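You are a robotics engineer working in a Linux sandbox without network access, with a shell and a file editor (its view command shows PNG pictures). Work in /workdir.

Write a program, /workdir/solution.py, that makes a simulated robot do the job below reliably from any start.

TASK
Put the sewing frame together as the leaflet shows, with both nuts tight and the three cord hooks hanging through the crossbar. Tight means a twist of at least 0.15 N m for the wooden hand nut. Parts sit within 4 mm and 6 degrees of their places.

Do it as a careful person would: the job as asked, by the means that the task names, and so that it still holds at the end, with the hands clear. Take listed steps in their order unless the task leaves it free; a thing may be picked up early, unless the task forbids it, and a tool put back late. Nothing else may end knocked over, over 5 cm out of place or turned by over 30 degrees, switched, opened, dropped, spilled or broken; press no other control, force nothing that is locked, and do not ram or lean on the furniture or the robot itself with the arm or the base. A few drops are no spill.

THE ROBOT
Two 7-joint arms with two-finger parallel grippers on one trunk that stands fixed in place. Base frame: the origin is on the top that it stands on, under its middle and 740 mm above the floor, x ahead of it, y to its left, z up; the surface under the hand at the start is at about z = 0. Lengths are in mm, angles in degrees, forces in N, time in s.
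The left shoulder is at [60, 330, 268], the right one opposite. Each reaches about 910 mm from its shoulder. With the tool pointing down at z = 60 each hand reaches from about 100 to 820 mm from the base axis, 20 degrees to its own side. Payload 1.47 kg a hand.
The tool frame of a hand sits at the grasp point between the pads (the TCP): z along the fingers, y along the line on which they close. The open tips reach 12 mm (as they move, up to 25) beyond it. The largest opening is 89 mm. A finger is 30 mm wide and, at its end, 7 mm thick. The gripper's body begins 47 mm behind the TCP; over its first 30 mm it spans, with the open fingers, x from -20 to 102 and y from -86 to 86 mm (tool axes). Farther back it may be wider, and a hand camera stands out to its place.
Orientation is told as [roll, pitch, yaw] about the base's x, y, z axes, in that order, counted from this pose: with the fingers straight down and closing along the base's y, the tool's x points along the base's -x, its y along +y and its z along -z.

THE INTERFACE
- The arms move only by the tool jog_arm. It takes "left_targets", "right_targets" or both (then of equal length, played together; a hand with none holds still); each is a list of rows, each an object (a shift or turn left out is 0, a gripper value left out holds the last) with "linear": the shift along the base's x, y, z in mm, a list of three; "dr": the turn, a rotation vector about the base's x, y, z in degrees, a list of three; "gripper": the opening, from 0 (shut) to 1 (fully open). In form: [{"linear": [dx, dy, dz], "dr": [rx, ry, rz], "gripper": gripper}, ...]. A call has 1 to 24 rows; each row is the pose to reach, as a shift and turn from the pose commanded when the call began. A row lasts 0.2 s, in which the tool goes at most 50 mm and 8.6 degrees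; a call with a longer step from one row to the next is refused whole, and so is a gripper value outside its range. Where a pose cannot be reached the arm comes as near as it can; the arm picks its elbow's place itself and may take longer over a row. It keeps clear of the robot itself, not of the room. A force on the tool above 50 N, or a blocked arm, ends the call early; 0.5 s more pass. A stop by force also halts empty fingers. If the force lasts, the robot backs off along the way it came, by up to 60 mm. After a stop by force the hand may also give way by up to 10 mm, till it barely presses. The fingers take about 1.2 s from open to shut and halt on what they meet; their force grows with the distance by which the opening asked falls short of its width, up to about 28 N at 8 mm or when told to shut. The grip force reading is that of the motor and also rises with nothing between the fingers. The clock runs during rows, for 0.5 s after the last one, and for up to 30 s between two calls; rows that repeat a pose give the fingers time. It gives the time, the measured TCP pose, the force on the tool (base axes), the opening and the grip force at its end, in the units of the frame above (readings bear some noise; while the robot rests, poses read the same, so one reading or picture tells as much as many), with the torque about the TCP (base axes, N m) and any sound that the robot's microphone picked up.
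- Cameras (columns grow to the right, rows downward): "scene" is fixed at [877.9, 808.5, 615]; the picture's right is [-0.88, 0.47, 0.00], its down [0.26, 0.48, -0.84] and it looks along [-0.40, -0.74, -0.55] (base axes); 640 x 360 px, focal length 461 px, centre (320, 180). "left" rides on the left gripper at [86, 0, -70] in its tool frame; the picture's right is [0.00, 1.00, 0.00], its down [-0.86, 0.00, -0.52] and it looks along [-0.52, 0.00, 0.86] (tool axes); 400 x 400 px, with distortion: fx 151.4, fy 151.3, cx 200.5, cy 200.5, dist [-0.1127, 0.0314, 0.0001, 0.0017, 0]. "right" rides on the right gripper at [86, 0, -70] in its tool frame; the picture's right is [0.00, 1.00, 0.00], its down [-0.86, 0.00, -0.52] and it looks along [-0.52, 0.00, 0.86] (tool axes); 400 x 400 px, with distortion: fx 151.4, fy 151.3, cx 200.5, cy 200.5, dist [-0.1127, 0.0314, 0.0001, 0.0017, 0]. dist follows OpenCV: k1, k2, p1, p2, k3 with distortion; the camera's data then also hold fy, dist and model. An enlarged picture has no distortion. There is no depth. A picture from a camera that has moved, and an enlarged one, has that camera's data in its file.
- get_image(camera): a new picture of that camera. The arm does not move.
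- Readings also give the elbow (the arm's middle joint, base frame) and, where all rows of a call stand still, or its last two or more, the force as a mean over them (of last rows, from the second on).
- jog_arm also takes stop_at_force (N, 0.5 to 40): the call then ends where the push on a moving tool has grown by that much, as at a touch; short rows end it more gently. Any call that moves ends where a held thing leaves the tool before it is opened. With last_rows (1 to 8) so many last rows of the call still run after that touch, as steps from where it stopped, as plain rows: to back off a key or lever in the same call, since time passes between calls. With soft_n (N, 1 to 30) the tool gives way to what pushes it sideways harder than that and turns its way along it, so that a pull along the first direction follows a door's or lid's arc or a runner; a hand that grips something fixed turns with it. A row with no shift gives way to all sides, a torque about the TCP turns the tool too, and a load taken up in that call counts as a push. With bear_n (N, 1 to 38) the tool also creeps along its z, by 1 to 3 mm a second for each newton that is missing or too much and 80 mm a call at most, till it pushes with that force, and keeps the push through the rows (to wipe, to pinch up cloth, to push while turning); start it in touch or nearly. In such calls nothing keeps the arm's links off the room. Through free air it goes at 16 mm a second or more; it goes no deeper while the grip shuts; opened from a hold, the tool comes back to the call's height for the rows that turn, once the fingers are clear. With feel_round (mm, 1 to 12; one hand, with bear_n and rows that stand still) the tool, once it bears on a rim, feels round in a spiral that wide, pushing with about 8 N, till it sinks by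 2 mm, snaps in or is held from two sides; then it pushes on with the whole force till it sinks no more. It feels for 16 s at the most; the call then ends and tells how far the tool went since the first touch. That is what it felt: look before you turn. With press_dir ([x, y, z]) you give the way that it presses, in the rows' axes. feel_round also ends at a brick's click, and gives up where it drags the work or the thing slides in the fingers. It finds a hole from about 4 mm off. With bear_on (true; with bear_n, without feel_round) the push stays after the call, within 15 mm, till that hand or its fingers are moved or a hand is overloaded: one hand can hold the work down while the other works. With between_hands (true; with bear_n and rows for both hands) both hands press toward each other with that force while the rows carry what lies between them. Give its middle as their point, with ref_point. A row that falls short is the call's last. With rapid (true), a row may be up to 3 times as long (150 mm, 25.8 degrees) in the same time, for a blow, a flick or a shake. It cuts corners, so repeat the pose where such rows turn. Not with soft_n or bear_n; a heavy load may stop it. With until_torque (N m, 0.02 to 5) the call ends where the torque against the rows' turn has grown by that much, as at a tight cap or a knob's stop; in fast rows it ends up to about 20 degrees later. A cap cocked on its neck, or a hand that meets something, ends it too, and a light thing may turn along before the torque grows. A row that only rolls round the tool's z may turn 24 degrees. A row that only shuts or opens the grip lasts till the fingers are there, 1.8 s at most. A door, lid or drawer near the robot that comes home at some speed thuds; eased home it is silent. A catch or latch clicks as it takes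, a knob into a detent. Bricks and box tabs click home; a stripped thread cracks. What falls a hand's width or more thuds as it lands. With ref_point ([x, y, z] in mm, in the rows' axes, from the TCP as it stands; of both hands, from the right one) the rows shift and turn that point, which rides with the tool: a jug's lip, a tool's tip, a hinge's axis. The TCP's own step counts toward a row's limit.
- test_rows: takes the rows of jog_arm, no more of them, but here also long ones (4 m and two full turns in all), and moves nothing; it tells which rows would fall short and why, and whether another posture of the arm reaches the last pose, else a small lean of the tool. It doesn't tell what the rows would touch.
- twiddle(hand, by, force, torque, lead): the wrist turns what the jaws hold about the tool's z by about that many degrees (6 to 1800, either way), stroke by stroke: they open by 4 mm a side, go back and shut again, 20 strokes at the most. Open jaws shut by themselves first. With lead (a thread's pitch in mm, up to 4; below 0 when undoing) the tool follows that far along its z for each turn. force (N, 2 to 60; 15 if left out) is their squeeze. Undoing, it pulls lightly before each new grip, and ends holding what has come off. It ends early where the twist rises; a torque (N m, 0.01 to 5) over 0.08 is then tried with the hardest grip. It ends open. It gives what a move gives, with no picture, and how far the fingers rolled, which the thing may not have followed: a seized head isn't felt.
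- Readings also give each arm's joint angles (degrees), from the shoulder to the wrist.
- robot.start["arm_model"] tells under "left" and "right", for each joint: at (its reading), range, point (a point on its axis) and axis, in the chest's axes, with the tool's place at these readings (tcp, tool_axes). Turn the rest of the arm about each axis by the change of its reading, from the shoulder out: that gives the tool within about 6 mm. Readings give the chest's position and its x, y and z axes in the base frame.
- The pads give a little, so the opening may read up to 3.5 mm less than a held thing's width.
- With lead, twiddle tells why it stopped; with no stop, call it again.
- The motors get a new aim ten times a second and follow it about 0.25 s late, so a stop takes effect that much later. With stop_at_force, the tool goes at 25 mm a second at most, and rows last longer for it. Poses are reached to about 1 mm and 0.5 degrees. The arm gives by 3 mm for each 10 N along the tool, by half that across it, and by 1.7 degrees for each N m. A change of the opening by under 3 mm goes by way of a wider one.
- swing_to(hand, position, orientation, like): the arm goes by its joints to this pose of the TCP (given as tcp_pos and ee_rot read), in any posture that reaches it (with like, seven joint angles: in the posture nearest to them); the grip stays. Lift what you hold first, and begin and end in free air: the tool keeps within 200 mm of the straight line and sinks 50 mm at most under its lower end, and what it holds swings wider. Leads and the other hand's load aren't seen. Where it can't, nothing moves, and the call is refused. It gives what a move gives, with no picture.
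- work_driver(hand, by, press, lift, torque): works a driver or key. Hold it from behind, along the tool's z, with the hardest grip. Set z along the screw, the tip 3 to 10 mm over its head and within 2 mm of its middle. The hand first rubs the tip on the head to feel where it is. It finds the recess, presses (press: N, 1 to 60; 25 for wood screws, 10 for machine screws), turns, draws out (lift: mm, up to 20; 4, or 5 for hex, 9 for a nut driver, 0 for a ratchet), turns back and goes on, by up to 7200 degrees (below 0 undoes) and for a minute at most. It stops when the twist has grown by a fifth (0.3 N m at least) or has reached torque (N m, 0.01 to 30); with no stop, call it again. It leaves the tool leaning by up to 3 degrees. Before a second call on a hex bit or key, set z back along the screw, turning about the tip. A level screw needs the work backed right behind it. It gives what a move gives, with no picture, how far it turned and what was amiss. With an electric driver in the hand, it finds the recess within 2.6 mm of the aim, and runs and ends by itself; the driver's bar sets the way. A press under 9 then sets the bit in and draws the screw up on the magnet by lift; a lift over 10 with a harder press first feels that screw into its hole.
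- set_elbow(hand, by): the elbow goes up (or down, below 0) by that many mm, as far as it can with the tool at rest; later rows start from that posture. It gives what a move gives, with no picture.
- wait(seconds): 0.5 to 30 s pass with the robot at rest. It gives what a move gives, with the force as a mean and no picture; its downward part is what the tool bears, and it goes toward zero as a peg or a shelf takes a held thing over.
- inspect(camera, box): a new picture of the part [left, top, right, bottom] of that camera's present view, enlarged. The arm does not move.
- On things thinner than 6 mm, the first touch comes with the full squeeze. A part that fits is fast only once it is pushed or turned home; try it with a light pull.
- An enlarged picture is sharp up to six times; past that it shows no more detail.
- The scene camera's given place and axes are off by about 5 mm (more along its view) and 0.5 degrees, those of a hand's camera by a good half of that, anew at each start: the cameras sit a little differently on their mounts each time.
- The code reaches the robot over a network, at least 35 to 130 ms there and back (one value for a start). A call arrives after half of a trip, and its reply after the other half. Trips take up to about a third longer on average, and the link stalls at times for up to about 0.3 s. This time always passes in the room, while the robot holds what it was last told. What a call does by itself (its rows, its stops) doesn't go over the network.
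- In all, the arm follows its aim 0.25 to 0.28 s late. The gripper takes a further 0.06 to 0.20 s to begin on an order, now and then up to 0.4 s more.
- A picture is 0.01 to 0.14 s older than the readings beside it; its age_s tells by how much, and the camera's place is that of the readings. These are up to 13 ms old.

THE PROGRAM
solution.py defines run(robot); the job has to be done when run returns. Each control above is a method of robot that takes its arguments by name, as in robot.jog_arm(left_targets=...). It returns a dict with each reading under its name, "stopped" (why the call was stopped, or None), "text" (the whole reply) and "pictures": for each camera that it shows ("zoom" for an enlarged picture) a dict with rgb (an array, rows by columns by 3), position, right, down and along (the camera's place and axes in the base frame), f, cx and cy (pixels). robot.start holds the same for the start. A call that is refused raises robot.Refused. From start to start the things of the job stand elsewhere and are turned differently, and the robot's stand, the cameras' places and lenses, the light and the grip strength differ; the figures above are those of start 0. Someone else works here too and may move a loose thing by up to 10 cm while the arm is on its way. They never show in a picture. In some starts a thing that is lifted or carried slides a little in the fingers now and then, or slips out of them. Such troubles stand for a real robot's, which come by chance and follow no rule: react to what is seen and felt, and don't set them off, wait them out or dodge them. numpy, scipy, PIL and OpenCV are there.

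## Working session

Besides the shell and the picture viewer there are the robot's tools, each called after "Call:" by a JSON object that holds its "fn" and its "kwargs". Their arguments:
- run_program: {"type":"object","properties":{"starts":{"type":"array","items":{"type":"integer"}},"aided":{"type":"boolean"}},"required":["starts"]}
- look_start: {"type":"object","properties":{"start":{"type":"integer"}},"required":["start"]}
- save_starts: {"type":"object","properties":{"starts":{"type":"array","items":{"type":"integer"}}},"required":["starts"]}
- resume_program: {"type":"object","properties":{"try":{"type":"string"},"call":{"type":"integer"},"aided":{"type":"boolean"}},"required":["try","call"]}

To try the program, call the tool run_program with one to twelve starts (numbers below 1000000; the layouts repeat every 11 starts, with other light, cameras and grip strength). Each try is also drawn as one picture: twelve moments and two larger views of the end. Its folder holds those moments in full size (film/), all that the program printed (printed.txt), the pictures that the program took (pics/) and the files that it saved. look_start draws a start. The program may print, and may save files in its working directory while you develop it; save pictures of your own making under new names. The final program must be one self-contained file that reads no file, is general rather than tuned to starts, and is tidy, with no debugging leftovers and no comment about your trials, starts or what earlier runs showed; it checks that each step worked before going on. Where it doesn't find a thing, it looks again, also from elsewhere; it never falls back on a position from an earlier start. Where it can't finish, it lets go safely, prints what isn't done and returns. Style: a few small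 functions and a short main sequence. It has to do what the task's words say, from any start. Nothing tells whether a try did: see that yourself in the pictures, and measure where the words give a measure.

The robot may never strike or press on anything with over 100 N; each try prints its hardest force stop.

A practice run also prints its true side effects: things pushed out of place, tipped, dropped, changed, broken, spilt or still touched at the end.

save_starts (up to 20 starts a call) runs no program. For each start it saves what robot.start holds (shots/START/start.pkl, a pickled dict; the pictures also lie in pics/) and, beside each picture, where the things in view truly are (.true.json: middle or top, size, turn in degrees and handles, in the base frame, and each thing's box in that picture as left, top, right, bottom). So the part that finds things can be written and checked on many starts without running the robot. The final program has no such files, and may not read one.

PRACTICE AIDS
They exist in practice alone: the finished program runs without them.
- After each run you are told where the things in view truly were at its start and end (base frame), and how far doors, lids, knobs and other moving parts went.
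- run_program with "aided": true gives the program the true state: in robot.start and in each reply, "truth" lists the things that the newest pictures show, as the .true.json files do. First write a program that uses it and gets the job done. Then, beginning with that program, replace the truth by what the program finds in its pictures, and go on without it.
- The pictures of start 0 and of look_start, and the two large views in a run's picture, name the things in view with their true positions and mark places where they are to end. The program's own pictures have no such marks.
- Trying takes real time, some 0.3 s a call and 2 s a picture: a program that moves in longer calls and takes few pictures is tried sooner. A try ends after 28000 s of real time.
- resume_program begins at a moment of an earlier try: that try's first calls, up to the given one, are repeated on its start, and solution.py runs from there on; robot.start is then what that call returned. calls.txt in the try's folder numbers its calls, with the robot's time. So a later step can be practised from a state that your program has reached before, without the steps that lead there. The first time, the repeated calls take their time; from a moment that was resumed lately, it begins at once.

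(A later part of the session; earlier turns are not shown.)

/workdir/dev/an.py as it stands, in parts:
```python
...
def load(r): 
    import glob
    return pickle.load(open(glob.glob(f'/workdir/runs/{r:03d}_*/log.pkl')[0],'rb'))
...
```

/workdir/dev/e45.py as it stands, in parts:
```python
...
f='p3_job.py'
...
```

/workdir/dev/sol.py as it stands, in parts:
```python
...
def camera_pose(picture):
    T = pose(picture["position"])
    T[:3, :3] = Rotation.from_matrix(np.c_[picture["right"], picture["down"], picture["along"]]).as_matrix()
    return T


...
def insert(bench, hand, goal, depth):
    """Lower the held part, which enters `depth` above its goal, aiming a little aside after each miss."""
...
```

Call:
{"fn": "run_program", "kwargs": {"starts": [115,116,117,118,119,120,121,122,123,124,125]}}

```text
start 115: the program ran to its end; ended at 948 s after 399 calls; force stops 0; side effects: none; picture: runs/050_start115/film.png
truly, at the start (base frame, mm): upright middle [388.0, -358.0, 121.0], turned 90.0 degrees; upright middle [388.0, -278.0, 121.0], turned 90.0 degrees; collar middle [513.0, -358.0, 18.0], turned 90.0 degrees; collar middle [513.0, -278.0, 18.0], turned 90.0 degrees; crossbar middle [538.0, -73.0, 27.0], turned 90.0 degrees; cord hook middle [353.0, 127.0, 57.0], turned 90.0 degrees; cord hook middle [353.0, 172.0, 57.0], turned 90.0 degrees; cord hook middle [353.0, 217.0, 57.0], turned 90.0 degrees; fence strip middle [538.0, 172.0, 23.0], turned 90.0 degrees; wooden hand nut middle [453.0, 132.0, 20.0], turned 90.0 degrees; wooden hand nut middle [453.0, 212.0, 20.0], turned 90.0 degrees; frame bed middle [398.0, -73.0, 30.0], turned 90.0 degrees; green work board middle [448.0, -73.0, 38.0], turned 90.0 degrees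; leaflet middle [185.0, 45.0, 133.0], turned 90.0 degrees
truly, at the end (base frame, mm): upright middle [433.0, -185.0, 125.0], turned 90.0 degrees; upright middle [433.0, 39.0, 125.0], turned 88.0 degrees; collar middle [434.0, -185.0, 188.0], turned 89.0 degrees; collar middle [432.0, 39.0, 188.0], turned 89.0 degrees; crossbar middle [434.0, -74.0, 201.0], turned 90.0 degrees; cord hook middle [433.0, -125.0, 189.0], turned 90.0 degrees; cord hook middle [433.0, -74.0, 189.0], turned 90.0 degrees; cord hook middle [434.0, -23.0, 189.0], turned 90.0 degrees; fence strip middle [433.0, -72.0, 50.0], turned 90.0 degrees; wooden hand nut middle [433.0, -185.0, 216.0], turned 137.0 degrees; wooden hand nut middle [433.0, 39.0, 216.0], turned 76.0 degrees; blue paste cloth middle [267.0, 570.0, 27.0]; rag tray middle [163.0, 582.0, 7.0], turned 90.0 degrees; frame bed middle [398.0, -73.0, 30.0], turned 90.0 degrees

start 116: the program ran to its end; ended at 918 s after 392 calls; force stops 0; side effects: none; picture: runs/050_start116/film.png
truly, at the start (base frame, mm): upright middle [388.0, -258.0, 121.0], turned 90.0 degrees; upright middle [388.0, -178.0, 121.0], turned 90.0 degrees; collar middle [513.0, -258.0, 18.0], turned 90.0 degrees; collar middle [513.0, -178.0, 18.0], turned 90.0 degrees; crossbar middle [538.0, 27.0, 27.0], turned 90.0 degrees; cord hook middle [353.0, 227.0, 57.0], turned 90.0 degrees; cord hook middle [353.0, 272.0, 57.0], turned 90.0 degrees; cord hook middle [353.0, 317.0, 57.0], turned 90.0 degrees; fence strip middle [538.0, 272.0, 23.0], turned 90.0 degrees; wooden hand nut middle [453.0, 232.0, 20.0], turned 90.0 degrees; wooden hand nut middle [453.0, 312.0, 20.0], turned 90.0 degrees; frame bed middle [398.0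, 27.0, 30.0], turned 90.0 degrees; leaflet middle [168.0, 15.0, 133.0], turned 93.0 degrees; green work board middle [448.0, 27.0, 38.0], turned 90.0 degrees
truly, at the end (base frame, mm): upright middle [433.0, -85.0, 125.0], turned 89.0 degrees; upright middle [433.0, 139.0, 125.0], turned 88.0 degrees; collar middle [434.0, -85.0, 188.0], turned 87.0 degrees; collar middle [433.0, 138.0, 188.0], turned 90.0 degrees; crossbar middle [433.0, 26.0, 201.0], turned 90.0 degrees; cord hook middle [433.0, -25.0, 189.0], turned 90.0 degrees; cord hook middle [433.0, 25.0, 189.0], turned 90.0 degrees; cord hook middle [433.0, 76.0, 189.0], turned 91.0 degrees; fence strip middle [433.0, 26.0, 50.0], turned 90.0 degrees; wooden hand nut middle [433.0, -85.0, 216.0], turned 76.0 degrees; wooden hand nut middle [433.0, 139.0, 216.0], turned 77.0 degrees; blue paste cloth middle [268.0, 670.0, 27.0]

start 117: the program ran to its end; ended at 916 s after 406 calls; force stops 0; side effects: none; picture: runs/050_start117/film.png
truly, at the start (base frame, mm): upright middle [388.0, -358.0, 121.0], turned 90.0 degrees; upright middle [388.0, -278.0, 121.0], turned 90.0 degrees; collar middle [513.0, -358.0, 18.0], turned 90.0 degrees; collar middle [513.0, -278.0, 18.0], turned 90.0 degrees; crossbar middle [538.0, -73.0, 27.0], turned 90.0 degrees; cord hook middle [353.0, 127.0, 57.0], turned 90.0 degrees; cord hook middle [353.0, 172.0, 57.0], turned 90.0 degrees; cord hook middle [353.0, 217.0, 57.0], turned 90.0 degrees; fence strip middle [538.0, 172.0, 23.0], turned 90.0 degrees; wooden hand nut middle [453.0, 132.0, 20.0], turned 90.0 degrees; wooden hand nut middle [453.0, 212.0, 20.0], turned 90.0 degrees; leaflet middle [161.0, 40.0, 133.0], turned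 89.0 degrees; frame bed middle [398.0, -73.0, 30.0], turned 90.0 degrees; green work board middle [448.0, -73.0, 38.0], turned 90.0 degrees
truly, at the end (base frame, mm): upright middle [433.0, -185.0, 125.0], turned 90.0 degrees; upright middle [433.0, 39.0, 125.0], turned 88.0 degrees; collar middle [433.0, -184.0, 188.0], turned 88.0 degrees; collar middle [433.0, 38.0, 188.0], turned 90.0 degrees; crossbar middle [433.0, -73.0, 201.0], turned 90.0 degrees; cord hook middle [434.0, -123.0, 189.0], turned 91.0 degrees; cord hook middle [433.0, -73.0, 189.0], turned 90.0 degrees; cord hook middle [434.0, -23.0, 189.0], turned 91.0 degrees; fence strip middle [433.0, -72.0, 50.0], turned 90.0 degrees; wooden hand nut middle [433.0, -185.0, 216.0], turned 137.0 degrees; wooden hand nut middle [433.0, 39.0, 216.0], turned 78.0 degrees; blue paste cloth middle [268.0, 570.0, 27.0]; rag tray middle [163.0, 582.0, 7.0], turned 90.0 degrees; frame bed middle [398.0, -73.0, 30.0], turned 90.0 degrees

start 118: the program ran to its end; ended at 944 s after 410 calls; force stops 0; side effects: none; picture: runs/050_start118/film.png
truly, at the start (base frame, mm): upright middle [388.0, -358.0, 121.0], turned 90.0 degrees; upright middle [388.0, -278.0, 121.0], turned 90.0 degrees; collar middle [513.0, -358.0, 18.0], turned 90.0 degrees; collar middle [513.0, -278.0, 18.0], turned 90.0 degrees; crossbar middle [538.0, -73.0, 27.0], turned 90.0 degrees; cord hook middle [353.0, 127.0, 57.0], turned 90.0 degrees; cord hook middle [353.0, 172.0, 57.0], turned 90.0 degrees; cord hook middle [353.0, 217.0, 57.0], turned 90.0 degrees; fence strip middle [538.0, 172.0, 23.0], turned 90.0 degrees; wooden hand nut middle [453.0, 132.0, 20.0], turned 90.0 degrees; wooden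 hand nut middle [453.0, 212.0, 20.0], turned 90.0 degrees; frame bed middle [398.0, -73.0, 30.0], turned 90.0 degrees; leaflet middle [159.0, -23.0, 133.0], turned 90.0 degrees; green work board middle [448.0, -73.0, 38.0], turned 90.0 degrees
truly, at the end (base frame, mm): upright middle [433.0, -185.0, 125.0], turned 89.0 degrees; upright middle [434.0, 39.0, 125.0], turned 88.0 degrees; collar middle [433.0, -185.0, 188.0], turned 88.0 degrees; collar middle [434.0, 39.0, 188.0], turned 91.0 degrees; crossbar middle [434.0, -74.0, 201.0], turned 90.0 degrees; cord hook middle [433.0, -124.0, 189.0], turned 90.0 degrees; cord hook middle [435.0, -74.0, 189.0], turned 90.0 degrees; cord hook middle [433.0, -23.0, 189.0], turned 90.0 degrees; fence strip middle [433.0, -73.0, 50.0], turned 90.0 degrees; wooden hand nut middle [433.0, -185.0, 216.0], turned 135.0 degrees; wooden hand nut middle [434.0, 39.0, 216.0], turned 77.0 degrees; blue paste cloth middle [268.0, 570.0, 27.0]; rag tray middle [163.0, 582.0, 7.0], turned 90.0 degrees
Trying again: the fence strip slipped out of the fingers.

start 119: the program ran to its end; ended at 912 s after 403 calls; force stops 0; side effects: none; picture: runs/050_start119/film.png
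truly, at the start (base frame, mm): upright middle [388.0, -258.0, 121.0], turned 90.0 degrees; upright middle [388.0, -178.0, 121.0], turned 90.0 degrees; collar middle [513.0, -258.0, 18.0], turned 90.0 degrees; collar middle [513.0, -178.0, 18.0], turned 90.0 degrees; crossbar middle [538.0, 27.0, 27.0], turned 90.0 degrees; cord hook middle [353.0, 227.0, 57.0], turned 90.0 degrees; cord hook middle [353.0, 272.0, 57.0], turned 90.0 degrees; cord hook middle [353.0, 317.0, 57.0], turned 90.0 degrees; fence strip middle [538.0, 272.0, 23.0], turned 90.0 degrees; wooden hand nut middle [453.0, 232.0, 20.0], turned 90.0 degrees; wooden hand nut middle [453.0, 312.0, 20.0], turned 90.0 degrees; frame bed middle [398.0, 27.0, 30.0], turned 90.0 degrees; green work board middle [448.0, 27.0, 38.0], turned 90.0 degrees; leaflet middle [181.0, 45.0, 133.0], turned 90.0 degrees
truly, at the end (base frame, mm): upright middle [432.0, -85.0, 125.0], turned 89.0 degrees; upright middle [433.0, 139.0, 125.0], turned 88.0 degrees; collar middle [432.0, -84.0, 188.0], turned 88.0 degrees; collar middle [433.0, 138.0, 188.0], turned 89.0 degrees; crossbar middle [432.0, 27.0, 201.0], turned 90.0 degrees; cord hook middle [432.0, -24.0, 189.0], turned 90.0 degrees; cord hook middle [433.0, 27.0, 189.0], turned 90.0 degrees; cord hook middle [434.0, 77.0, 189.0], turned 90.0 degrees; fence strip middle [432.0, 28.0, 50.0], turned 90.0 degrees; wooden hand nut middle [432.0, -85.0, 216.0], turned 16.0 degrees; wooden hand nut middle [433.0, 139.0, 216.0], turned 76.0 degrees; blue paste cloth middle [267.0, 670.0, 27.0]

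start 120: the program ran to its end; ended at 946 s after 410 calls; force stops 0; side effects: none; picture: runs/050_start120/film.png
truly, at the start (base frame, mm): upright middle [388.0, -158.0, 121.0], turned 90.0 degrees; upright middle [388.0, -78.0, 121.0], turned 90.0 degrees; collar middle [513.0, -158.0, 18.0], turned 90.0 degrees; collar middle [513.0, -78.0, 18.0], turned 90.0 degrees; crossbar middle [538.0, 127.0, 27.0], turned 90.0 degrees; cord hook middle [353.0, 327.0, 57.0], turned 90.0 degrees; cord hook middle [353.0, 372.0, 57.0], turned 90.0 degrees; cord hook middle [353.0, 417.0, 57.0], turned 90.0 degrees; fence strip middle [538.0, 372.0, 23.0], turned 90.0 degrees; wooden hand nut middle [453.0, 332.0, 20.0], turned 90.0 degrees; wooden hand nut middle [453.0, 412.0, 20.0], turned 90.0 degrees; frame bed middle [398.0, 127.0, 30.0], turned 90.0 degrees; green work board middle [448.0, 127.0, 38.0], turned 90.0 degrees; leaflet middle [174.0, 23.0, 133.0], turned 91.0 degrees
truly, at the end (base frame, mm): upright middle [433.0, 15.0, 125.0], turned 89.0 degrees; upright middle [433.0, 239.0, 125.0], turned 89.0 degrees; collar middle [434.0, 15.0, 188.0], turned 87.0 degrees; collar middle [433.0, 238.0, 188.0], turned 89.0 degrees; crossbar middle [433.0, 127.0, 201.0], turned 90.0 degrees; cord hook middle [433.0, 77.0, 189.0], turned 90.0 degrees; cord hook middle [434.0, 126.0, 189.0], turned 90.0 degrees; cord hook middle [433.0, 178.0, 189.0], turned 91.0 degrees; fence strip middle [433.0, 127.0, 50.0], turned 90.0 degrees; wooden hand nut middle [433.0, 15.0, 216.0], turned 16.0 degrees; wooden hand nut middle [433.0, 239.0, 216.0], turned 75.0 degrees; frame bed middle [398.0, 127.0, 30.0], turned 90.0 degrees; green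 work board middle [448.0, 127.0, 38.0], turned 90.0 degrees

start 121: the program ran to its end; ended at 2029 s after 722 calls; force stops 0; side effects: sewing hook0 on the floor; picture: runs/050_start121/film.png
truly, at the start (base frame, mm): upright middle [388.0, -158.0, 121.0], turned 90.0 degrees; upright middle [388.0, -78.0, 121.0], turned 90.0 degrees; collar middle [513.0, -158.0, 18.0], turned 90.0 degrees; collar middle [513.0, -78.0, 18.0], turned 90.0 degrees; crossbar middle [538.0, 127.0, 27.0], turned 90.0 degrees; cord hook middle [353.0, 327.0, 57.0], turned 90.0 degrees; cord hook middle [353.0, 372.0, 57.0], turned 90.0 degrees; cord hook middle [353.0, 417.0, 57.0], turned 90.0 degrees; fence strip middle [538.0, 372.0, 23.0], turned 90.0 degrees; wooden hand nut middle [453.0, 332.0, 20.0], turned 90.0 degrees; wooden hand nut middle [453.0, 412.0, 20.0], turned 90.0 degrees; frame bed middle [398.0, 127.0, 30.0], turned 90.0 degrees; green work board middle [448.0, 127.0, 38.0], turned 90.0 degrees; leaflet middle [180.0, 4.0, 133.0], turned 90.0 degrees
truly, at the end (base frame, mm): upright middle [433.0, 15.0, 125.0], turned 89.0 degrees; upright middle [433.0, 239.0, 125.0], turned 89.0 degrees; collar middle [433.0, 16.0, 188.0], turned 105.0 degrees; collar middle [433.0, 238.0, 188.0], turned 88.0 degrees; crossbar middle [433.0, 127.0, 201.0], turned 90.0 degrees; cord hook middle [739.0, 102.0, -709.0], turned -92.0 degrees; cord hook middle [434.0, 78.0, 189.0], turned 90.0 degrees; cord hook middle [434.0, 127.0, 189.0], turned 87.0 degrees; fence strip middle [433.0, 127.0, 50.0], turned 90.0 degrees; wooden hand nut middle [433.0, 15.0, 216.0], turned 16.0 degrees; wooden hand nut middle [433.0, 239.0, 216.0],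 turned 76.0 degrees
Trying again: the cord hook slipped out of the fingers.
Trying again: the cord hook is nowhere to be seen.
Trying again: the cord hook is nowhere to be seen.
Trying again: the cord hook slipped out of the fingers.
Trying again: the cord hook is missing.
Trying again: the cord hook is missing.
Trying again: the cord hook is missing.
Trying again: the cord hook is missing.
Trying again: the cord hook is missing.
Trying again: the cord hook is missing.
Trying again: the cord hook is missing.
Giving up: the cord hook could not be put in its place. Not done: cord hook

start 122: the program ran to its end; ended at 686 s after 286 calls; force stops 0; side effects: sewing nut1 on the floor; picture: runs/050_start122/film.png
truly, at the start (base frame, mm): upright middle [388.0, -358.0, 121.0], turned 90.0 degrees; upright middle [388.0, -278.0, 121.0], turned 90.0 degrees; collar middle [513.0, -358.0, 18.0], turned 90.0 degrees; collar middle [513.0, -278.0, 18.0], turned 90.0 degrees; crossbar middle [538.0, -73.0, 27.0], turned 90.0 degrees; cord hook middle [353.0, 127.0, 57.0], turned 90.0 degrees; cord hook middle [353.0, 172.0, 57.0], turned 90.0 degrees; cord hook middle [353.0, 217.0, 57.0], turned 90.0 degrees; fence strip middle [538.0, 172.0, 23.0], turned 90.0 degrees; wooden hand nut middle [453.0, 132.0, 20.0], turned 90.0 degrees; wooden hand nut middle [453.0, 212.0, 20.0], turned 90.0 degrees; frame bed middle [398.0, -73.0, 30.0], turned 90.0 degrees; green work board middle [448.0, -73.0, 38.0], turned 90.0 degrees; leaflet middle [171.0, 26.0, 133.0], turned 90.0 degrees
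truly, at the end (base frame, mm): upright middle [433.0, -185.0, 125.0], turned 89.0 degrees; upright middle [433.0, 39.0, 125.0], turned 90.0 degrees; collar middle [433.0, -185.0, 188.0], turned 89.0 degrees; collar middle [433.0, 39.0, 189.0], turned 91.0 degrees; crossbar middle [434.0, -73.0, 201.0], turned 90.0 degrees; cord hook middle [353.0, 127.0, 57.0], turned 90.0 degrees; cord hook middle [353.0, 172.0, 57.0], turned 90.0 degrees; cord hook middle [353.0, 217.0, 57.0], turned 90.0 degrees; fence strip middle [433.0, -73.0, 50.0], turned 90.0 degrees; wooden hand nut middle [433.0, -185.0, 216.0], turned 16.0 degrees; wooden hand nut middle [490.0, -480.0, -732.0], turned 28.0 degrees; blue paste cloth middle [267.0, 570.0, 27.0]; rag tray middle [163.0, 582.0, 7.0], turned 90.0 degrees
Trying again: the fence strip slipped out of the fingers.
Trying again: the hand nut slipped out of the fingers.
Trying again: the hand nut is nowhere to be seen.
Trying again: the hand nut is nowhere to be seen.
Trying again: the hand nut is missing.
Trying again: the hand nut is missing.
Trying again: the hand nut is missing.
Trying again: the hand nut is missing.
Giving up: the hand nut could not be put in its place. Not done: hand nut, cord hook, cord hook, cord hook

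start 123: the program ran to its end; ended at 895 s after 366 calls; force stops 0; side effects: none; picture: runs/050_start123/film.png
truly, at the start (base frame, mm): upright middle [388.0, -258.0, 121.0], turned 90.0 degrees; upright middle [388.0, -178.0, 121.0], turned 90.0 degrees; collar middle [513.0, -258.0, 18.0], turned 90.0 degrees; collar middle [513.0, -178.0, 18.0], turned 90.0 degrees; crossbar middle [538.0, 27.0, 27.0], turned 90.0 degrees; cord hook middle [353.0, 227.0, 57.0], turned 90.0 degrees; cord hook middle [353.0, 272.0, 57.0], turned 90.0 degrees; cord hook middle [353.0, 317.0, 57.0], turned 90.0 degrees; fence strip middle [538.0, 272.0, 23.0], turned 90.0 degrees; wooden hand nut middle [453.0, 232.0, 20.0], turned 90.0 degrees; wooden hand nut middle [453.0, 312.0, 20.0], turned 90.0 degrees; frame bed middle [398.0, 27.0, 30.0], turned 90.0 degrees; leaflet middle [171.0, 10.0, 133.0], turned 87.0 degrees; green work board middle [448.0, 27.0, 38.0], turned 90.0 degrees
truly, at the end (base frame, mm): upright middle [433.0, -85.0, 125.0], turned 89.0 degrees; upright middle [433.0, 139.0, 125.0], turned 88.0 degrees; collar middle [433.0, -85.0, 188.0], turned 88.0 degrees; collar middle [433.0, 139.0, 188.0], turned 90.0 degrees; crossbar middle [433.0, 27.0, 201.0], turned 90.0 degrees; cord hook middle [434.0, -23.0, 189.0], turned 90.0 degrees; cord hook middle [434.0, 27.0, 189.0], turned 90.0 degrees; cord hook middle [434.0, 77.0, 189.0], turned 90.0 degrees; fence strip middle [433.0, 27.0, 50.0], turned 90.0 degrees; wooden hand nut middle [433.0, -85.0, 216.0], turned 135.0 degrees; wooden hand nut middle [433.0, 139.0, 216.0], turned 75.0 degrees; blue paste cloth middle [267.0, 670.0, 27.0]

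start 124: the program ran to its end; ended at 879 s after 371 calls; force stops 0; side effects: none; picture: runs/050_start124/film.png
truly, at the start (base frame, mm): upright middle [388.0, -258.0, 121.0], turned 90.0 degrees; upright middle [388.0, -178.0, 121.0], turned 90.0 degrees; collar middle [513.0, -258.0, 18.0], turned 90.0 degrees; collar middle [513.0, -178.0, 18.0], turned 90.0 degrees; crossbar middle [538.0, 27.0, 27.0], turned 90.0 degrees; cord hook middle [353.0, 227.0, 57.0], turned 90.0 degrees; cord hook middle [353.0, 272.0, 57.0], turned 90.0 degrees; cord hook middle [353.0, 317.0, 57.0], turned 90.0 degrees; fence strip middle [538.0, 272.0, 23.0], turned 90.0 degrees; wooden hand nut middle [453.0, 232.0, 20.0], turned 90.0 degrees; wooden hand nut middle [453.0, 312.0, 20.0], turned 90.0 degrees; frame bed middle [398.0, 27.0, 30.0], turned 90.0 degrees; green work board middle [448.0, 27.0, 38.0], turned 90.0 degrees; leaflet middle [175.0, 22.0, 133.0], turned 90.0 degrees
truly, at the end (base frame, mm): upright middle [433.0, -85.0, 125.0], turned 89.0 degrees; upright middle [433.0, 139.0, 125.0], turned 88.0 degrees; collar middle [433.0, -84.0, 188.0], turned 87.0 degrees; collar middle [433.0, 139.0, 188.0], turned 89.0 degrees; crossbar middle [433.0, 27.0, 201.0], turned 90.0 degrees; cord hook middle [434.0, -23.0, 189.0], turned 90.0 degrees; cord hook middle [434.0, 27.0, 189.0], turned 90.0 degrees; cord hook middle [433.0, 77.0, 189.0], turned 90.0 degrees; fence strip middle [433.0, 27.0, 50.0], turned 90.0 degrees; wooden hand nut middle [433.0, -85.0, 216.0], turned 134.0 degrees; wooden hand nut middle [433.0, 139.0, 216.0], turned 77.0 degrees; blue paste cloth middle [267.0, 670.0, 27.0]

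start 125: the program ran to its end; ended at 908 s after 406 calls; force stops 0; side effects: none; picture: runs/050_start125/film.png
truly, at the start (base frame, mm): upright middle [388.0, -258.0, 121.0], turned 90.0 degrees; upright middle [388.0, -178.0, 121.0], turned 90.0 degrees; collar middle [513.0, -258.0, 18.0], turned 90.0 degrees; collar middle [513.0, -178.0, 18.0], turned 90.0 degrees; crossbar middle [538.0, 27.0, 27.0], turned 90.0 degrees; cord hook middle [353.0, 227.0, 57.0], turned 90.0 degrees; cord hook middle [353.0, 272.0, 57.0], turned 90.0 degrees; cord hook middle [353.0, 317.0, 57.0], turned 90.0 degrees; fence strip middle [538.0, 272.0, 23.0], turned 90.0 degrees; wooden hand nut middle [453.0, 232.0, 20.0], turned 90.0 degrees; wooden hand nut middle [453.0, 312.0, 20.0], turned 90.0 degrees; frame bed middle [398.0, 27.0, 30.0], turned 90.0 degrees; green work board middle [448.0, 27.0, 38.0], turned 90.0 degrees; leaflet middle [173.0, 7.0, 133.0], turned 91.0 degrees
truly, at the end (base frame, mm): upright middle [433.0, -85.0, 125.0], turned 89.0 degrees; upright middle [433.0, 139.0, 125.0], turned 88.0 degrees; collar middle [433.0, -85.0, 188.0], turned 85.0 degrees; collar middle [433.0, 139.0, 188.0], turned 90.0 degrees; crossbar middle [433.0, 28.0, 201.0], turned 90.0 degrees; cord hook middle [434.0, -23.0, 189.0], turned 90.0 degrees; cord hook middle [434.0, 28.0, 189.0], turned 90.0 degrees; cord hook middle [434.0, 79.0, 189.0], turned 90.0 degrees; fence strip middle [433.0, 27.0, 50.0], turned 90.0 degrees; wooden hand nut middle [433.0, -85.0, 216.0], turned 135.0 degrees; wooden hand nut middle [433.0, 139.0, 216.0], turned 76.0 degrees; blue paste cloth middle [268.0, 670.0, 27.0]
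```

```bash
md5sum /workdir/solution.py; cd /workdir/dev; cat > t56.py <<'E'
import json,glob,numpy as np,sys
sys.path.insert(0,'.')
from sol import *
np.set_printoptions(precision=0,suppress=True)
cam=np.eye(4); cam[:3,:3]=np.array([[0,1,0],[-.8555,0,-.5178],[-.5178,0,.8555]]).T; cam[:3,3]=(86,0,-70)
for s in (121,122):
    P=[(f.split('/')[-1][:3],(camera_pose(json.load(open(f)))@inv(cam))[:3,3]) for f in sorted(glob.glob(f'/workdir/runs/050_start{s}/pics/*_zoom.json'))]
    print(s,[f'{P[i-1][1]}->{n}:{p}' for i,(n,p) in enumerate(P) if i>25 and abs(p[2]-282)<2.5 and P[i-1][1][2]<125])
E
timeout 30 python t56.py
```

```text
de7081668deec72a97a175a48c6f1685  /workdir/solution.py
121 ['[538. 128.  62.]->238:[491. 128. 280.]', '[351. 328. 118.]->382:[514.  90. 282.]', '[351. 420. 116.]->716:[510. 200. 281.]']
122 ['[538. 172.  62.]->076:[460.  49. 282.]', '[538. -74.  62.]->217:[493. -74. 280.]', '[452. 210.  56.]->302:[513.  39. 281.]']
```

Call:
{"fn": "run_program", "kwargs": {"starts": [126,127,128,129,130,131]}}

```text
start 126: the program ran to its end; ended at 890 s after 383 calls; force stops 0; side effects: none; picture: runs/051_start126/film.png
truly, at the start (base frame, mm): upright middle [388.0, -358.0, 121.0], turned 90.0 degrees; upright middle [388.0, -278.0, 121.0], turned 90.0 degrees; collar middle [513.0, -358.0, 18.0], turned 90.0 degrees; collar middle [513.0, -278.0, 18.0], turned 90.0 degrees; crossbar middle [538.0, -73.0, 27.0], turned 90.0 degrees; cord hook middle [353.0, 127.0, 57.0], turned 90.0 degrees; cord hook middle [353.0, 172.0, 57.0], turned 90.0 degrees; cord hook middle [353.0, 217.0, 57.0], turned 90.0 degrees; fence strip middle [538.0, 172.0, 23.0], turned 90.0 degrees; wooden hand nut middle [453.0, 132.0, 20.0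], turned 90.0 degrees; wooden hand nut middle [453.0, 212.0, 20.0], turned 90.0 degrees; leaflet middle [185.0, 45.0, 133.0], turned 90.0 degrees; frame bed middle [398.0, -73.0, 30.0], turned 90.0 degrees; green work board middle [448.0, -73.0, 38.0], turned 90.0 degrees
truly, at the end (base frame, mm): upright middle [433.0, -185.0, 125.0], turned 89.0 degrees; upright middle [433.0, 39.0, 125.0], turned 88.0 degrees; collar middle [434.0, -185.0, 188.0], turned 89.0 degrees; collar middle [433.0, 39.0, 188.0], turned 91.0 degrees; crossbar middle [433.0, -74.0, 201.0], turned 90.0 degrees; cord hook middle [434.0, -125.0, 189.0], turned 90.0 degrees; cord hook middle [435.0, -73.0, 189.0], turned 90.0 degrees; cord hook middle [435.0, -24.0, 189.0], turned 90.0 degrees; fence strip middle [433.0, -73.0, 50.0], turned 90.0 degrees; wooden hand nut middle [433.0, -185.0, 216.0], turned 137.0 degrees; wooden hand nut middle [433.0, 39.0, 216.0], turned 76.0 degrees; blue paste cloth middle [268.0, 570.0, 27.0]; rag tray middle [163.0, 582.0, 7.0], turned 90.0 degrees

start 127: the program ran to its end; ended at 902 s after 410 calls; force stops 0; side effects: none; picture: runs/051_start127/film.png
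truly, at the start (base frame, mm): upright middle [388.0, -258.0, 121.0], turned 90.0 degrees; upright middle [388.0, -178.0, 121.0], turned 90.0 degrees; collar middle [513.0, -258.0, 18.0], turned 90.0 degrees; collar middle [513.0, -178.0, 18.0], turned 90.0 degrees; crossbar middle [538.0, 27.0, 27.0], turned 90.0 degrees; cord hook middle [353.0, 227.0, 57.0], turned 90.0 degrees; cord hook middle [353.0, 272.0, 57.0], turned 90.0 degrees; cord hook middle [353.0, 317.0, 57.0], turned 90.0 degrees; fence strip middle [538.0, 272.0, 23.0], turned 90.0 degrees; wooden hand nut middle [453.0, 232.0, 20.0], turned 90.0 degrees; wooden hand nut middle [453.0, 312.0, 20.0], turned 90.0 degrees; frame bed middle [398.0, 27.0, 30.0], turned 90.0 degrees; green work board middle [448.0, 27.0, 38.0], turned 90.0 degrees; leaflet middle [168.0, 15.0, 133.0], turned 93.0 degrees
truly, at the end (base frame, mm): upright middle [433.0, -85.0, 125.0], turned 89.0 degrees; upright middle [433.0, 139.0, 125.0], turned 88.0 degrees; collar middle [433.0, -84.0, 188.0], turned 89.0 degrees; collar middle [433.0, 139.0, 188.0], turned 91.0 degrees; crossbar middle [434.0, 27.0, 201.0], turned 90.0 degrees; cord hook middle [435.0, -23.0, 189.0], turned 90.0 degrees; cord hook middle [435.0, 28.0, 189.0], turned 89.0 degrees; cord hook middle [434.0, 76.0, 189.0], turned 90.0 degrees; fence strip middle [433.0, 28.0, 50.0], turned 90.0 degrees; wooden hand nut middle [433.0, -85.0, 216.0], turned 136.0 degrees; wooden hand nut middle [433.0, 139.0, 216.0], turned 77.0 degrees; blue paste cloth middle [268.0, 670.0, 27.0]

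start 128: the program ran to its end; ended at 903 s after 397 calls; force stops 0; side effects: none; picture: runs/051_start128/film.png
truly, at the start (base frame, mm): upright middle [388.0, -358.0, 121.0], turned 90.0 degrees; upright middle [388.0, -278.0, 121.0], turned 90.0 degrees; collar middle [513.0, -358.0, 18.0], turned 90.0 degrees; collar middle [513.0, -278.0, 18.0], turned 90.0 degrees; crossbar middle [538.0, -73.0, 27.0], turned 90.0 degrees; cord hook middle [353.0, 127.0, 57.0], turned 90.0 degrees; cord hook middle [353.0, 172.0, 57.0], turned 90.0 degrees; cord hook middle [353.0, 217.0, 57.0], turned 90.0 degrees; fence strip middle [538.0, 172.0, 23.0], turned 90.0 degrees; wooden hand nut middle [453.0, 132.0, 20.0], turned 90.0 degrees; wooden hand nut middle [453.0, 212.0, 20.0], turned 90.0 degrees; leaflet middle [161.0, 40.0, 133.0], turned 89.0 degrees; frame bed middle [398.0, -73.0, 30.0], turned 90.0 degrees; green work board middle [448.0, -73.0, 38.0], turned 90.0 degrees
truly, at the end (base frame, mm): upright middle [433.0, -185.0, 125.0], turned 89.0 degrees; upright middle [433.0, 39.0, 125.0], turned 88.0 degrees; collar middle [433.0, -184.0, 188.0], turned 88.0 degrees; collar middle [433.0, 38.0, 188.0], turned 90.0 degrees; crossbar middle [433.0, -73.0, 201.0], turned 90.0 degrees; cord hook middle [433.0, -123.0, 189.0], turned 90.0 degrees; cord hook middle [433.0, -72.0, 189.0], turned 91.0 degrees; cord hook middle [433.0, -23.0, 189.0], turned 90.0 degrees; fence strip middle [433.0, -73.0, 50.0], turned 90.0 degrees; wooden hand nut middle [433.0, -185.0, 216.0], turned 136.0 degrees; wooden hand nut middle [433.0, 39.0, 216.0], turned 76.0 degrees; blue paste cloth middle [268.0, 570.0, 27.0]; rag tray middle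 [163.0, 582.0, 7.0], turned 90.0 degrees

start 129: the program ran to its end; ended at 912 s after 410 calls; force stops 0; side effects: none; picture: runs/051_start129/film.png
truly, at the start (base frame, mm): upright middle [388.0, -358.0, 121.0], turned 90.0 degrees; upright middle [388.0, -278.0, 121.0], turned 90.0 degrees; collar middle [513.0, -358.0, 18.0], turned 90.0 degrees; collar middle [513.0, -278.0, 18.0], turned 90.0 degrees; crossbar middle [538.0, -73.0, 27.0], turned 90.0 degrees; cord hook middle [353.0, 127.0, 57.0], turned 90.0 degrees; cord hook middle [353.0, 172.0, 57.0], turned 90.0 degrees; cord hook middle [353.0, 217.0, 57.0], turned 90.0 degrees; fence strip middle [538.0, 172.0, 23.0], turned 90.0 degrees; wooden hand nut middle [453.0, 132.0, 20.0], turned 90.0 degrees; wooden hand nut middle [453.0, 212.0, 20.0], turned 90.0 degrees; frame bed middle [398.0, -73.0, 30.0], turned 90.0 degrees; leaflet middle [159.0, -23.0, 133.0], turned 90.0 degrees; green work board middle [448.0, -73.0, 38.0], turned 90.0 degrees
truly, at the end (base frame, mm): upright middle [433.0, -185.0, 125.0], turned 89.0 degrees; upright middle [433.0, 39.0, 125.0], turned 88.0 degrees; collar middle [433.0, -184.0, 188.0], turned 88.0 degrees; collar middle [433.0, 38.0, 188.0], turned 92.0 degrees; crossbar middle [433.0, -73.0, 201.0], turned 90.0 degrees; cord hook middle [433.0, -123.0, 189.0], turned 90.0 degrees; cord hook middle [434.0, -73.0, 189.0], turned 90.0 degrees; cord hook middle [434.0, -23.0, 189.0], turned 90.0 degrees; fence strip middle [433.0, -73.0, 50.0], turned 90.0 degrees; wooden hand nut middle [433.0, -185.0, 216.0], turned 136.0 degrees; wooden hand nut middle [433.0, 39.0, 216.0], turned 76.0 degrees; blue paste cloth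 middle [268.0, 570.0, 27.0]; rag tray middle [163.0, 582.0, 7.0], turned 90.0 degrees; frame bed middle [398.0, -73.0, 30.0], turned 90.0 degrees

start 130: the program ran to its end; ended at 911 s after 393 calls; force stops 0; side effects: none; picture: runs/051_start130/film.png
truly, at the start (base frame, mm): upright middle [388.0, -258.0, 121.0], turned 90.0 degrees; upright middle [388.0, -178.0, 121.0], turned 90.0 degrees; collar middle [513.0, -258.0, 18.0], turned 90.0 degrees; collar middle [513.0, -178.0, 18.0], turned 90.0 degrees; crossbar middle [538.0, 27.0, 27.0], turned 90.0 degrees; cord hook middle [353.0, 227.0, 57.0], turned 90.0 degrees; cord hook middle [353.0, 272.0, 57.0], turned 90.0 degrees; cord hook middle [353.0, 317.0, 57.0], turned 90.0 degrees; fence strip middle [538.0, 272.0, 23.0], turned 90.0 degrees; wooden hand nut middle [453.0, 232.0, 20.0], turned 90.0 degrees; wooden hand nut middle [453.0, 312.0, 20.0], turned 90.0 degrees; leaflet middle [181.0, 45.0, 133.0], turned 90.0 degrees; frame bed middle [398.0, 27.0, 30.0], turned 90.0 degrees; green work board middle [448.0, 27.0, 38.0], turned 90.0 degrees
truly, at the end (base frame, mm): upright middle [433.0, -85.0, 125.0], turned 89.0 degrees; upright middle [433.0, 139.0, 125.0], turned 88.0 degrees; collar middle [434.0, -85.0, 188.0], turned 99.0 degrees; collar middle [434.0, 139.0, 188.0], turned 91.0 degrees; crossbar middle [433.0, 26.0, 201.0], turned 90.0 degrees; cord hook middle [434.0, -25.0, 189.0], turned 90.0 degrees; cord hook middle [434.0, 26.0, 189.0], turned 90.0 degrees; cord hook middle [434.0, 75.0, 189.0], turned 90.0 degrees; fence strip middle [433.0, 27.0, 50.0], turned 90.0 degrees; wooden hand nut middle [433.0, -85.0, 216.0], turned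 76.0 degrees; wooden hand nut middle [433.0, 139.0, 216.0], turned 77.0 degrees; blue paste cloth middle [267.0, 670.0, 27.0]
Trying again: the hand nut slipped out of the fingers.

start 131: the program ran to its end; ended at 909 s after 398 calls; force stops 0; side effects: none; picture: runs/051_start131/film.png
truly, at the start (base frame, mm): upright middle [388.0, -158.0, 121.0], turned 90.0 degrees; upright middle [388.0, -78.0, 121.0], turned 90.0 degrees; collar middle [513.0, -158.0, 18.0], turned 90.0 degrees; collar middle [513.0, -78.0, 18.0], turned 90.0 degrees; crossbar middle [538.0, 127.0, 27.0], turned 90.0 degrees; cord hook middle [353.0, 327.0, 57.0], turned 90.0 degrees; cord hook middle [353.0, 372.0, 57.0], turned 90.0 degrees; cord hook middle [353.0, 417.0, 57.0], turned 90.0 degrees; fence strip middle [538.0, 372.0, 23.0], turned 90.0 degrees; wooden hand nut middle [453.0, 332.0, 20.0], turned 90.0 degrees; wooden hand nut middle [453.0, 412.0, 20.0], turned 90.0 degrees; frame bed middle [398.0, 127.0, 30.0], turned 90.0 degrees; green work board middle [448.0, 127.0, 38.0], turned 90.0 degrees; leaflet middle [174.0, 23.0, 133.0], turned 91.0 degrees
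truly, at the end (base frame, mm): upright middle [433.0, 15.0, 125.0], turned 89.0 degrees; upright middle [433.0, 239.0, 125.0], turned 88.0 degrees; collar middle [433.0, 15.0, 188.0], turned 88.0 degrees; collar middle [433.0, 239.0, 188.0], turned 77.0 degrees; crossbar middle [434.0, 127.0, 201.0], turned 90.0 degrees; cord hook middle [434.0, 76.0, 189.0], turned 90.0 degrees; cord hook middle [434.0, 127.0, 189.0], turned 90.0 degrees; cord hook middle [434.0, 177.0, 189.0], turned 90.0 degrees; fence strip middle [433.0, 127.0, 50.0], turned 90.0 degrees; wooden hand nut middle [433.0, 15.0, 216.0], turned 15.0 degrees; wooden hand nut middle [433.0, 239.0, 216.0], turned 75.0 degrees; frame bed middle [398.0, 127.0, 30.0], turned 90.0 degrees; green work board middle [448.0, 127.0, 38.0], turned 90.0 degrees
```

View /workdir/runs/051_start130/film.png

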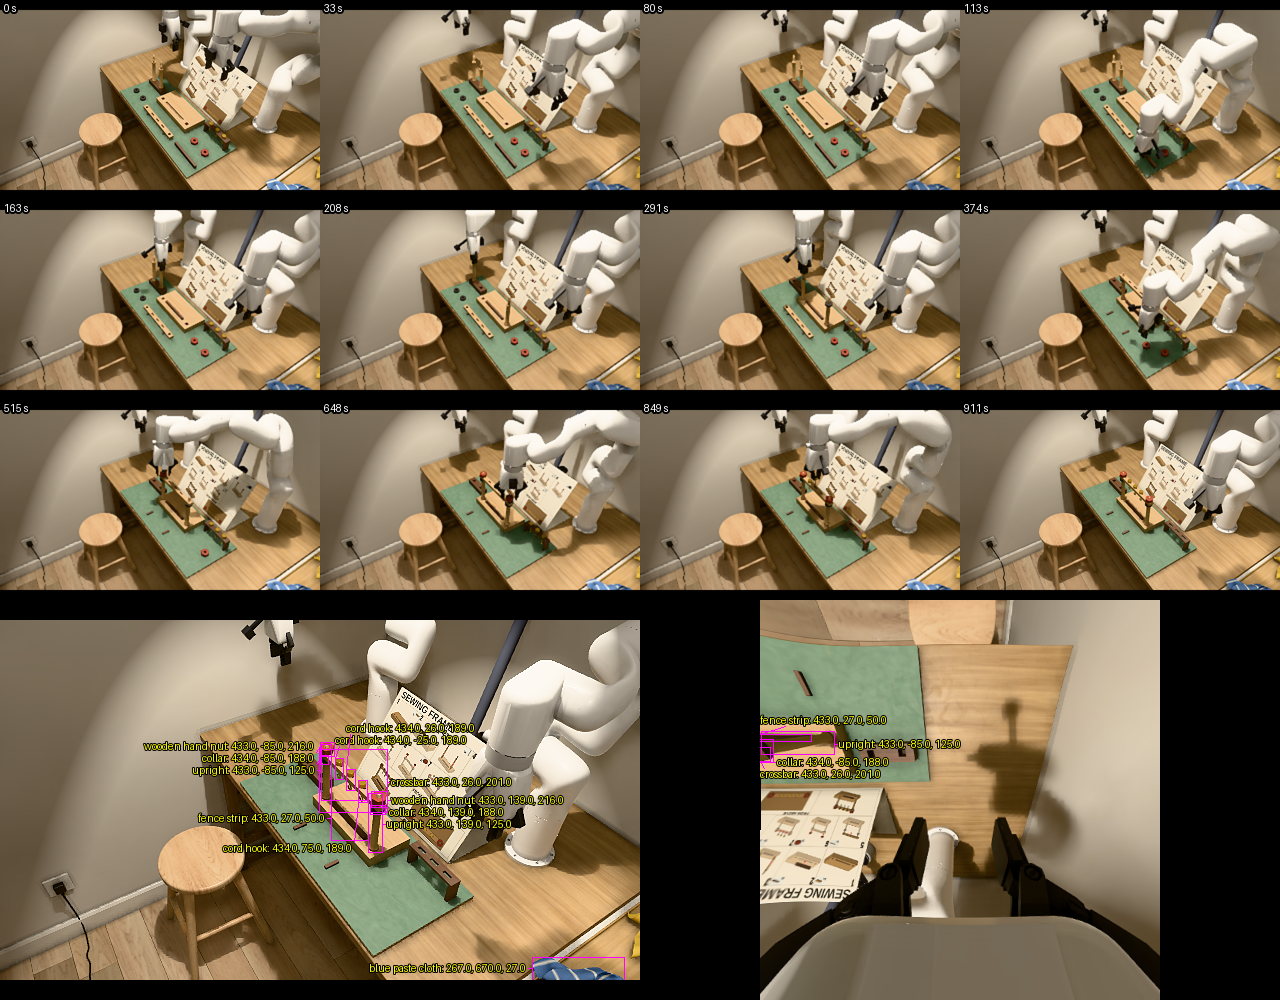

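```bash
cd /workdir; md5sum solution.py runs/050_start115/solution.py runs/051_start131/solution.py; grep -cE "open\(|pickle|truth" solution.py; grep -c "slipped" runs/05[01]_start*/printed.txt | grep -v ":0"
```

```text
de7081668deec72a97a175a48c6f1685  solution.py
de7081668deec72a97a175a48c6f1685  runs/050_start115/solution.py
de7081668deec72a97a175a48c6f1685  runs/051_start131/solution.py
0
runs/050_start118/printed.txt:1
runs/050_start121/printed.txt:2
runs/050_start122/printed.txt:2
runs/051_start130/printed.txt:1
```

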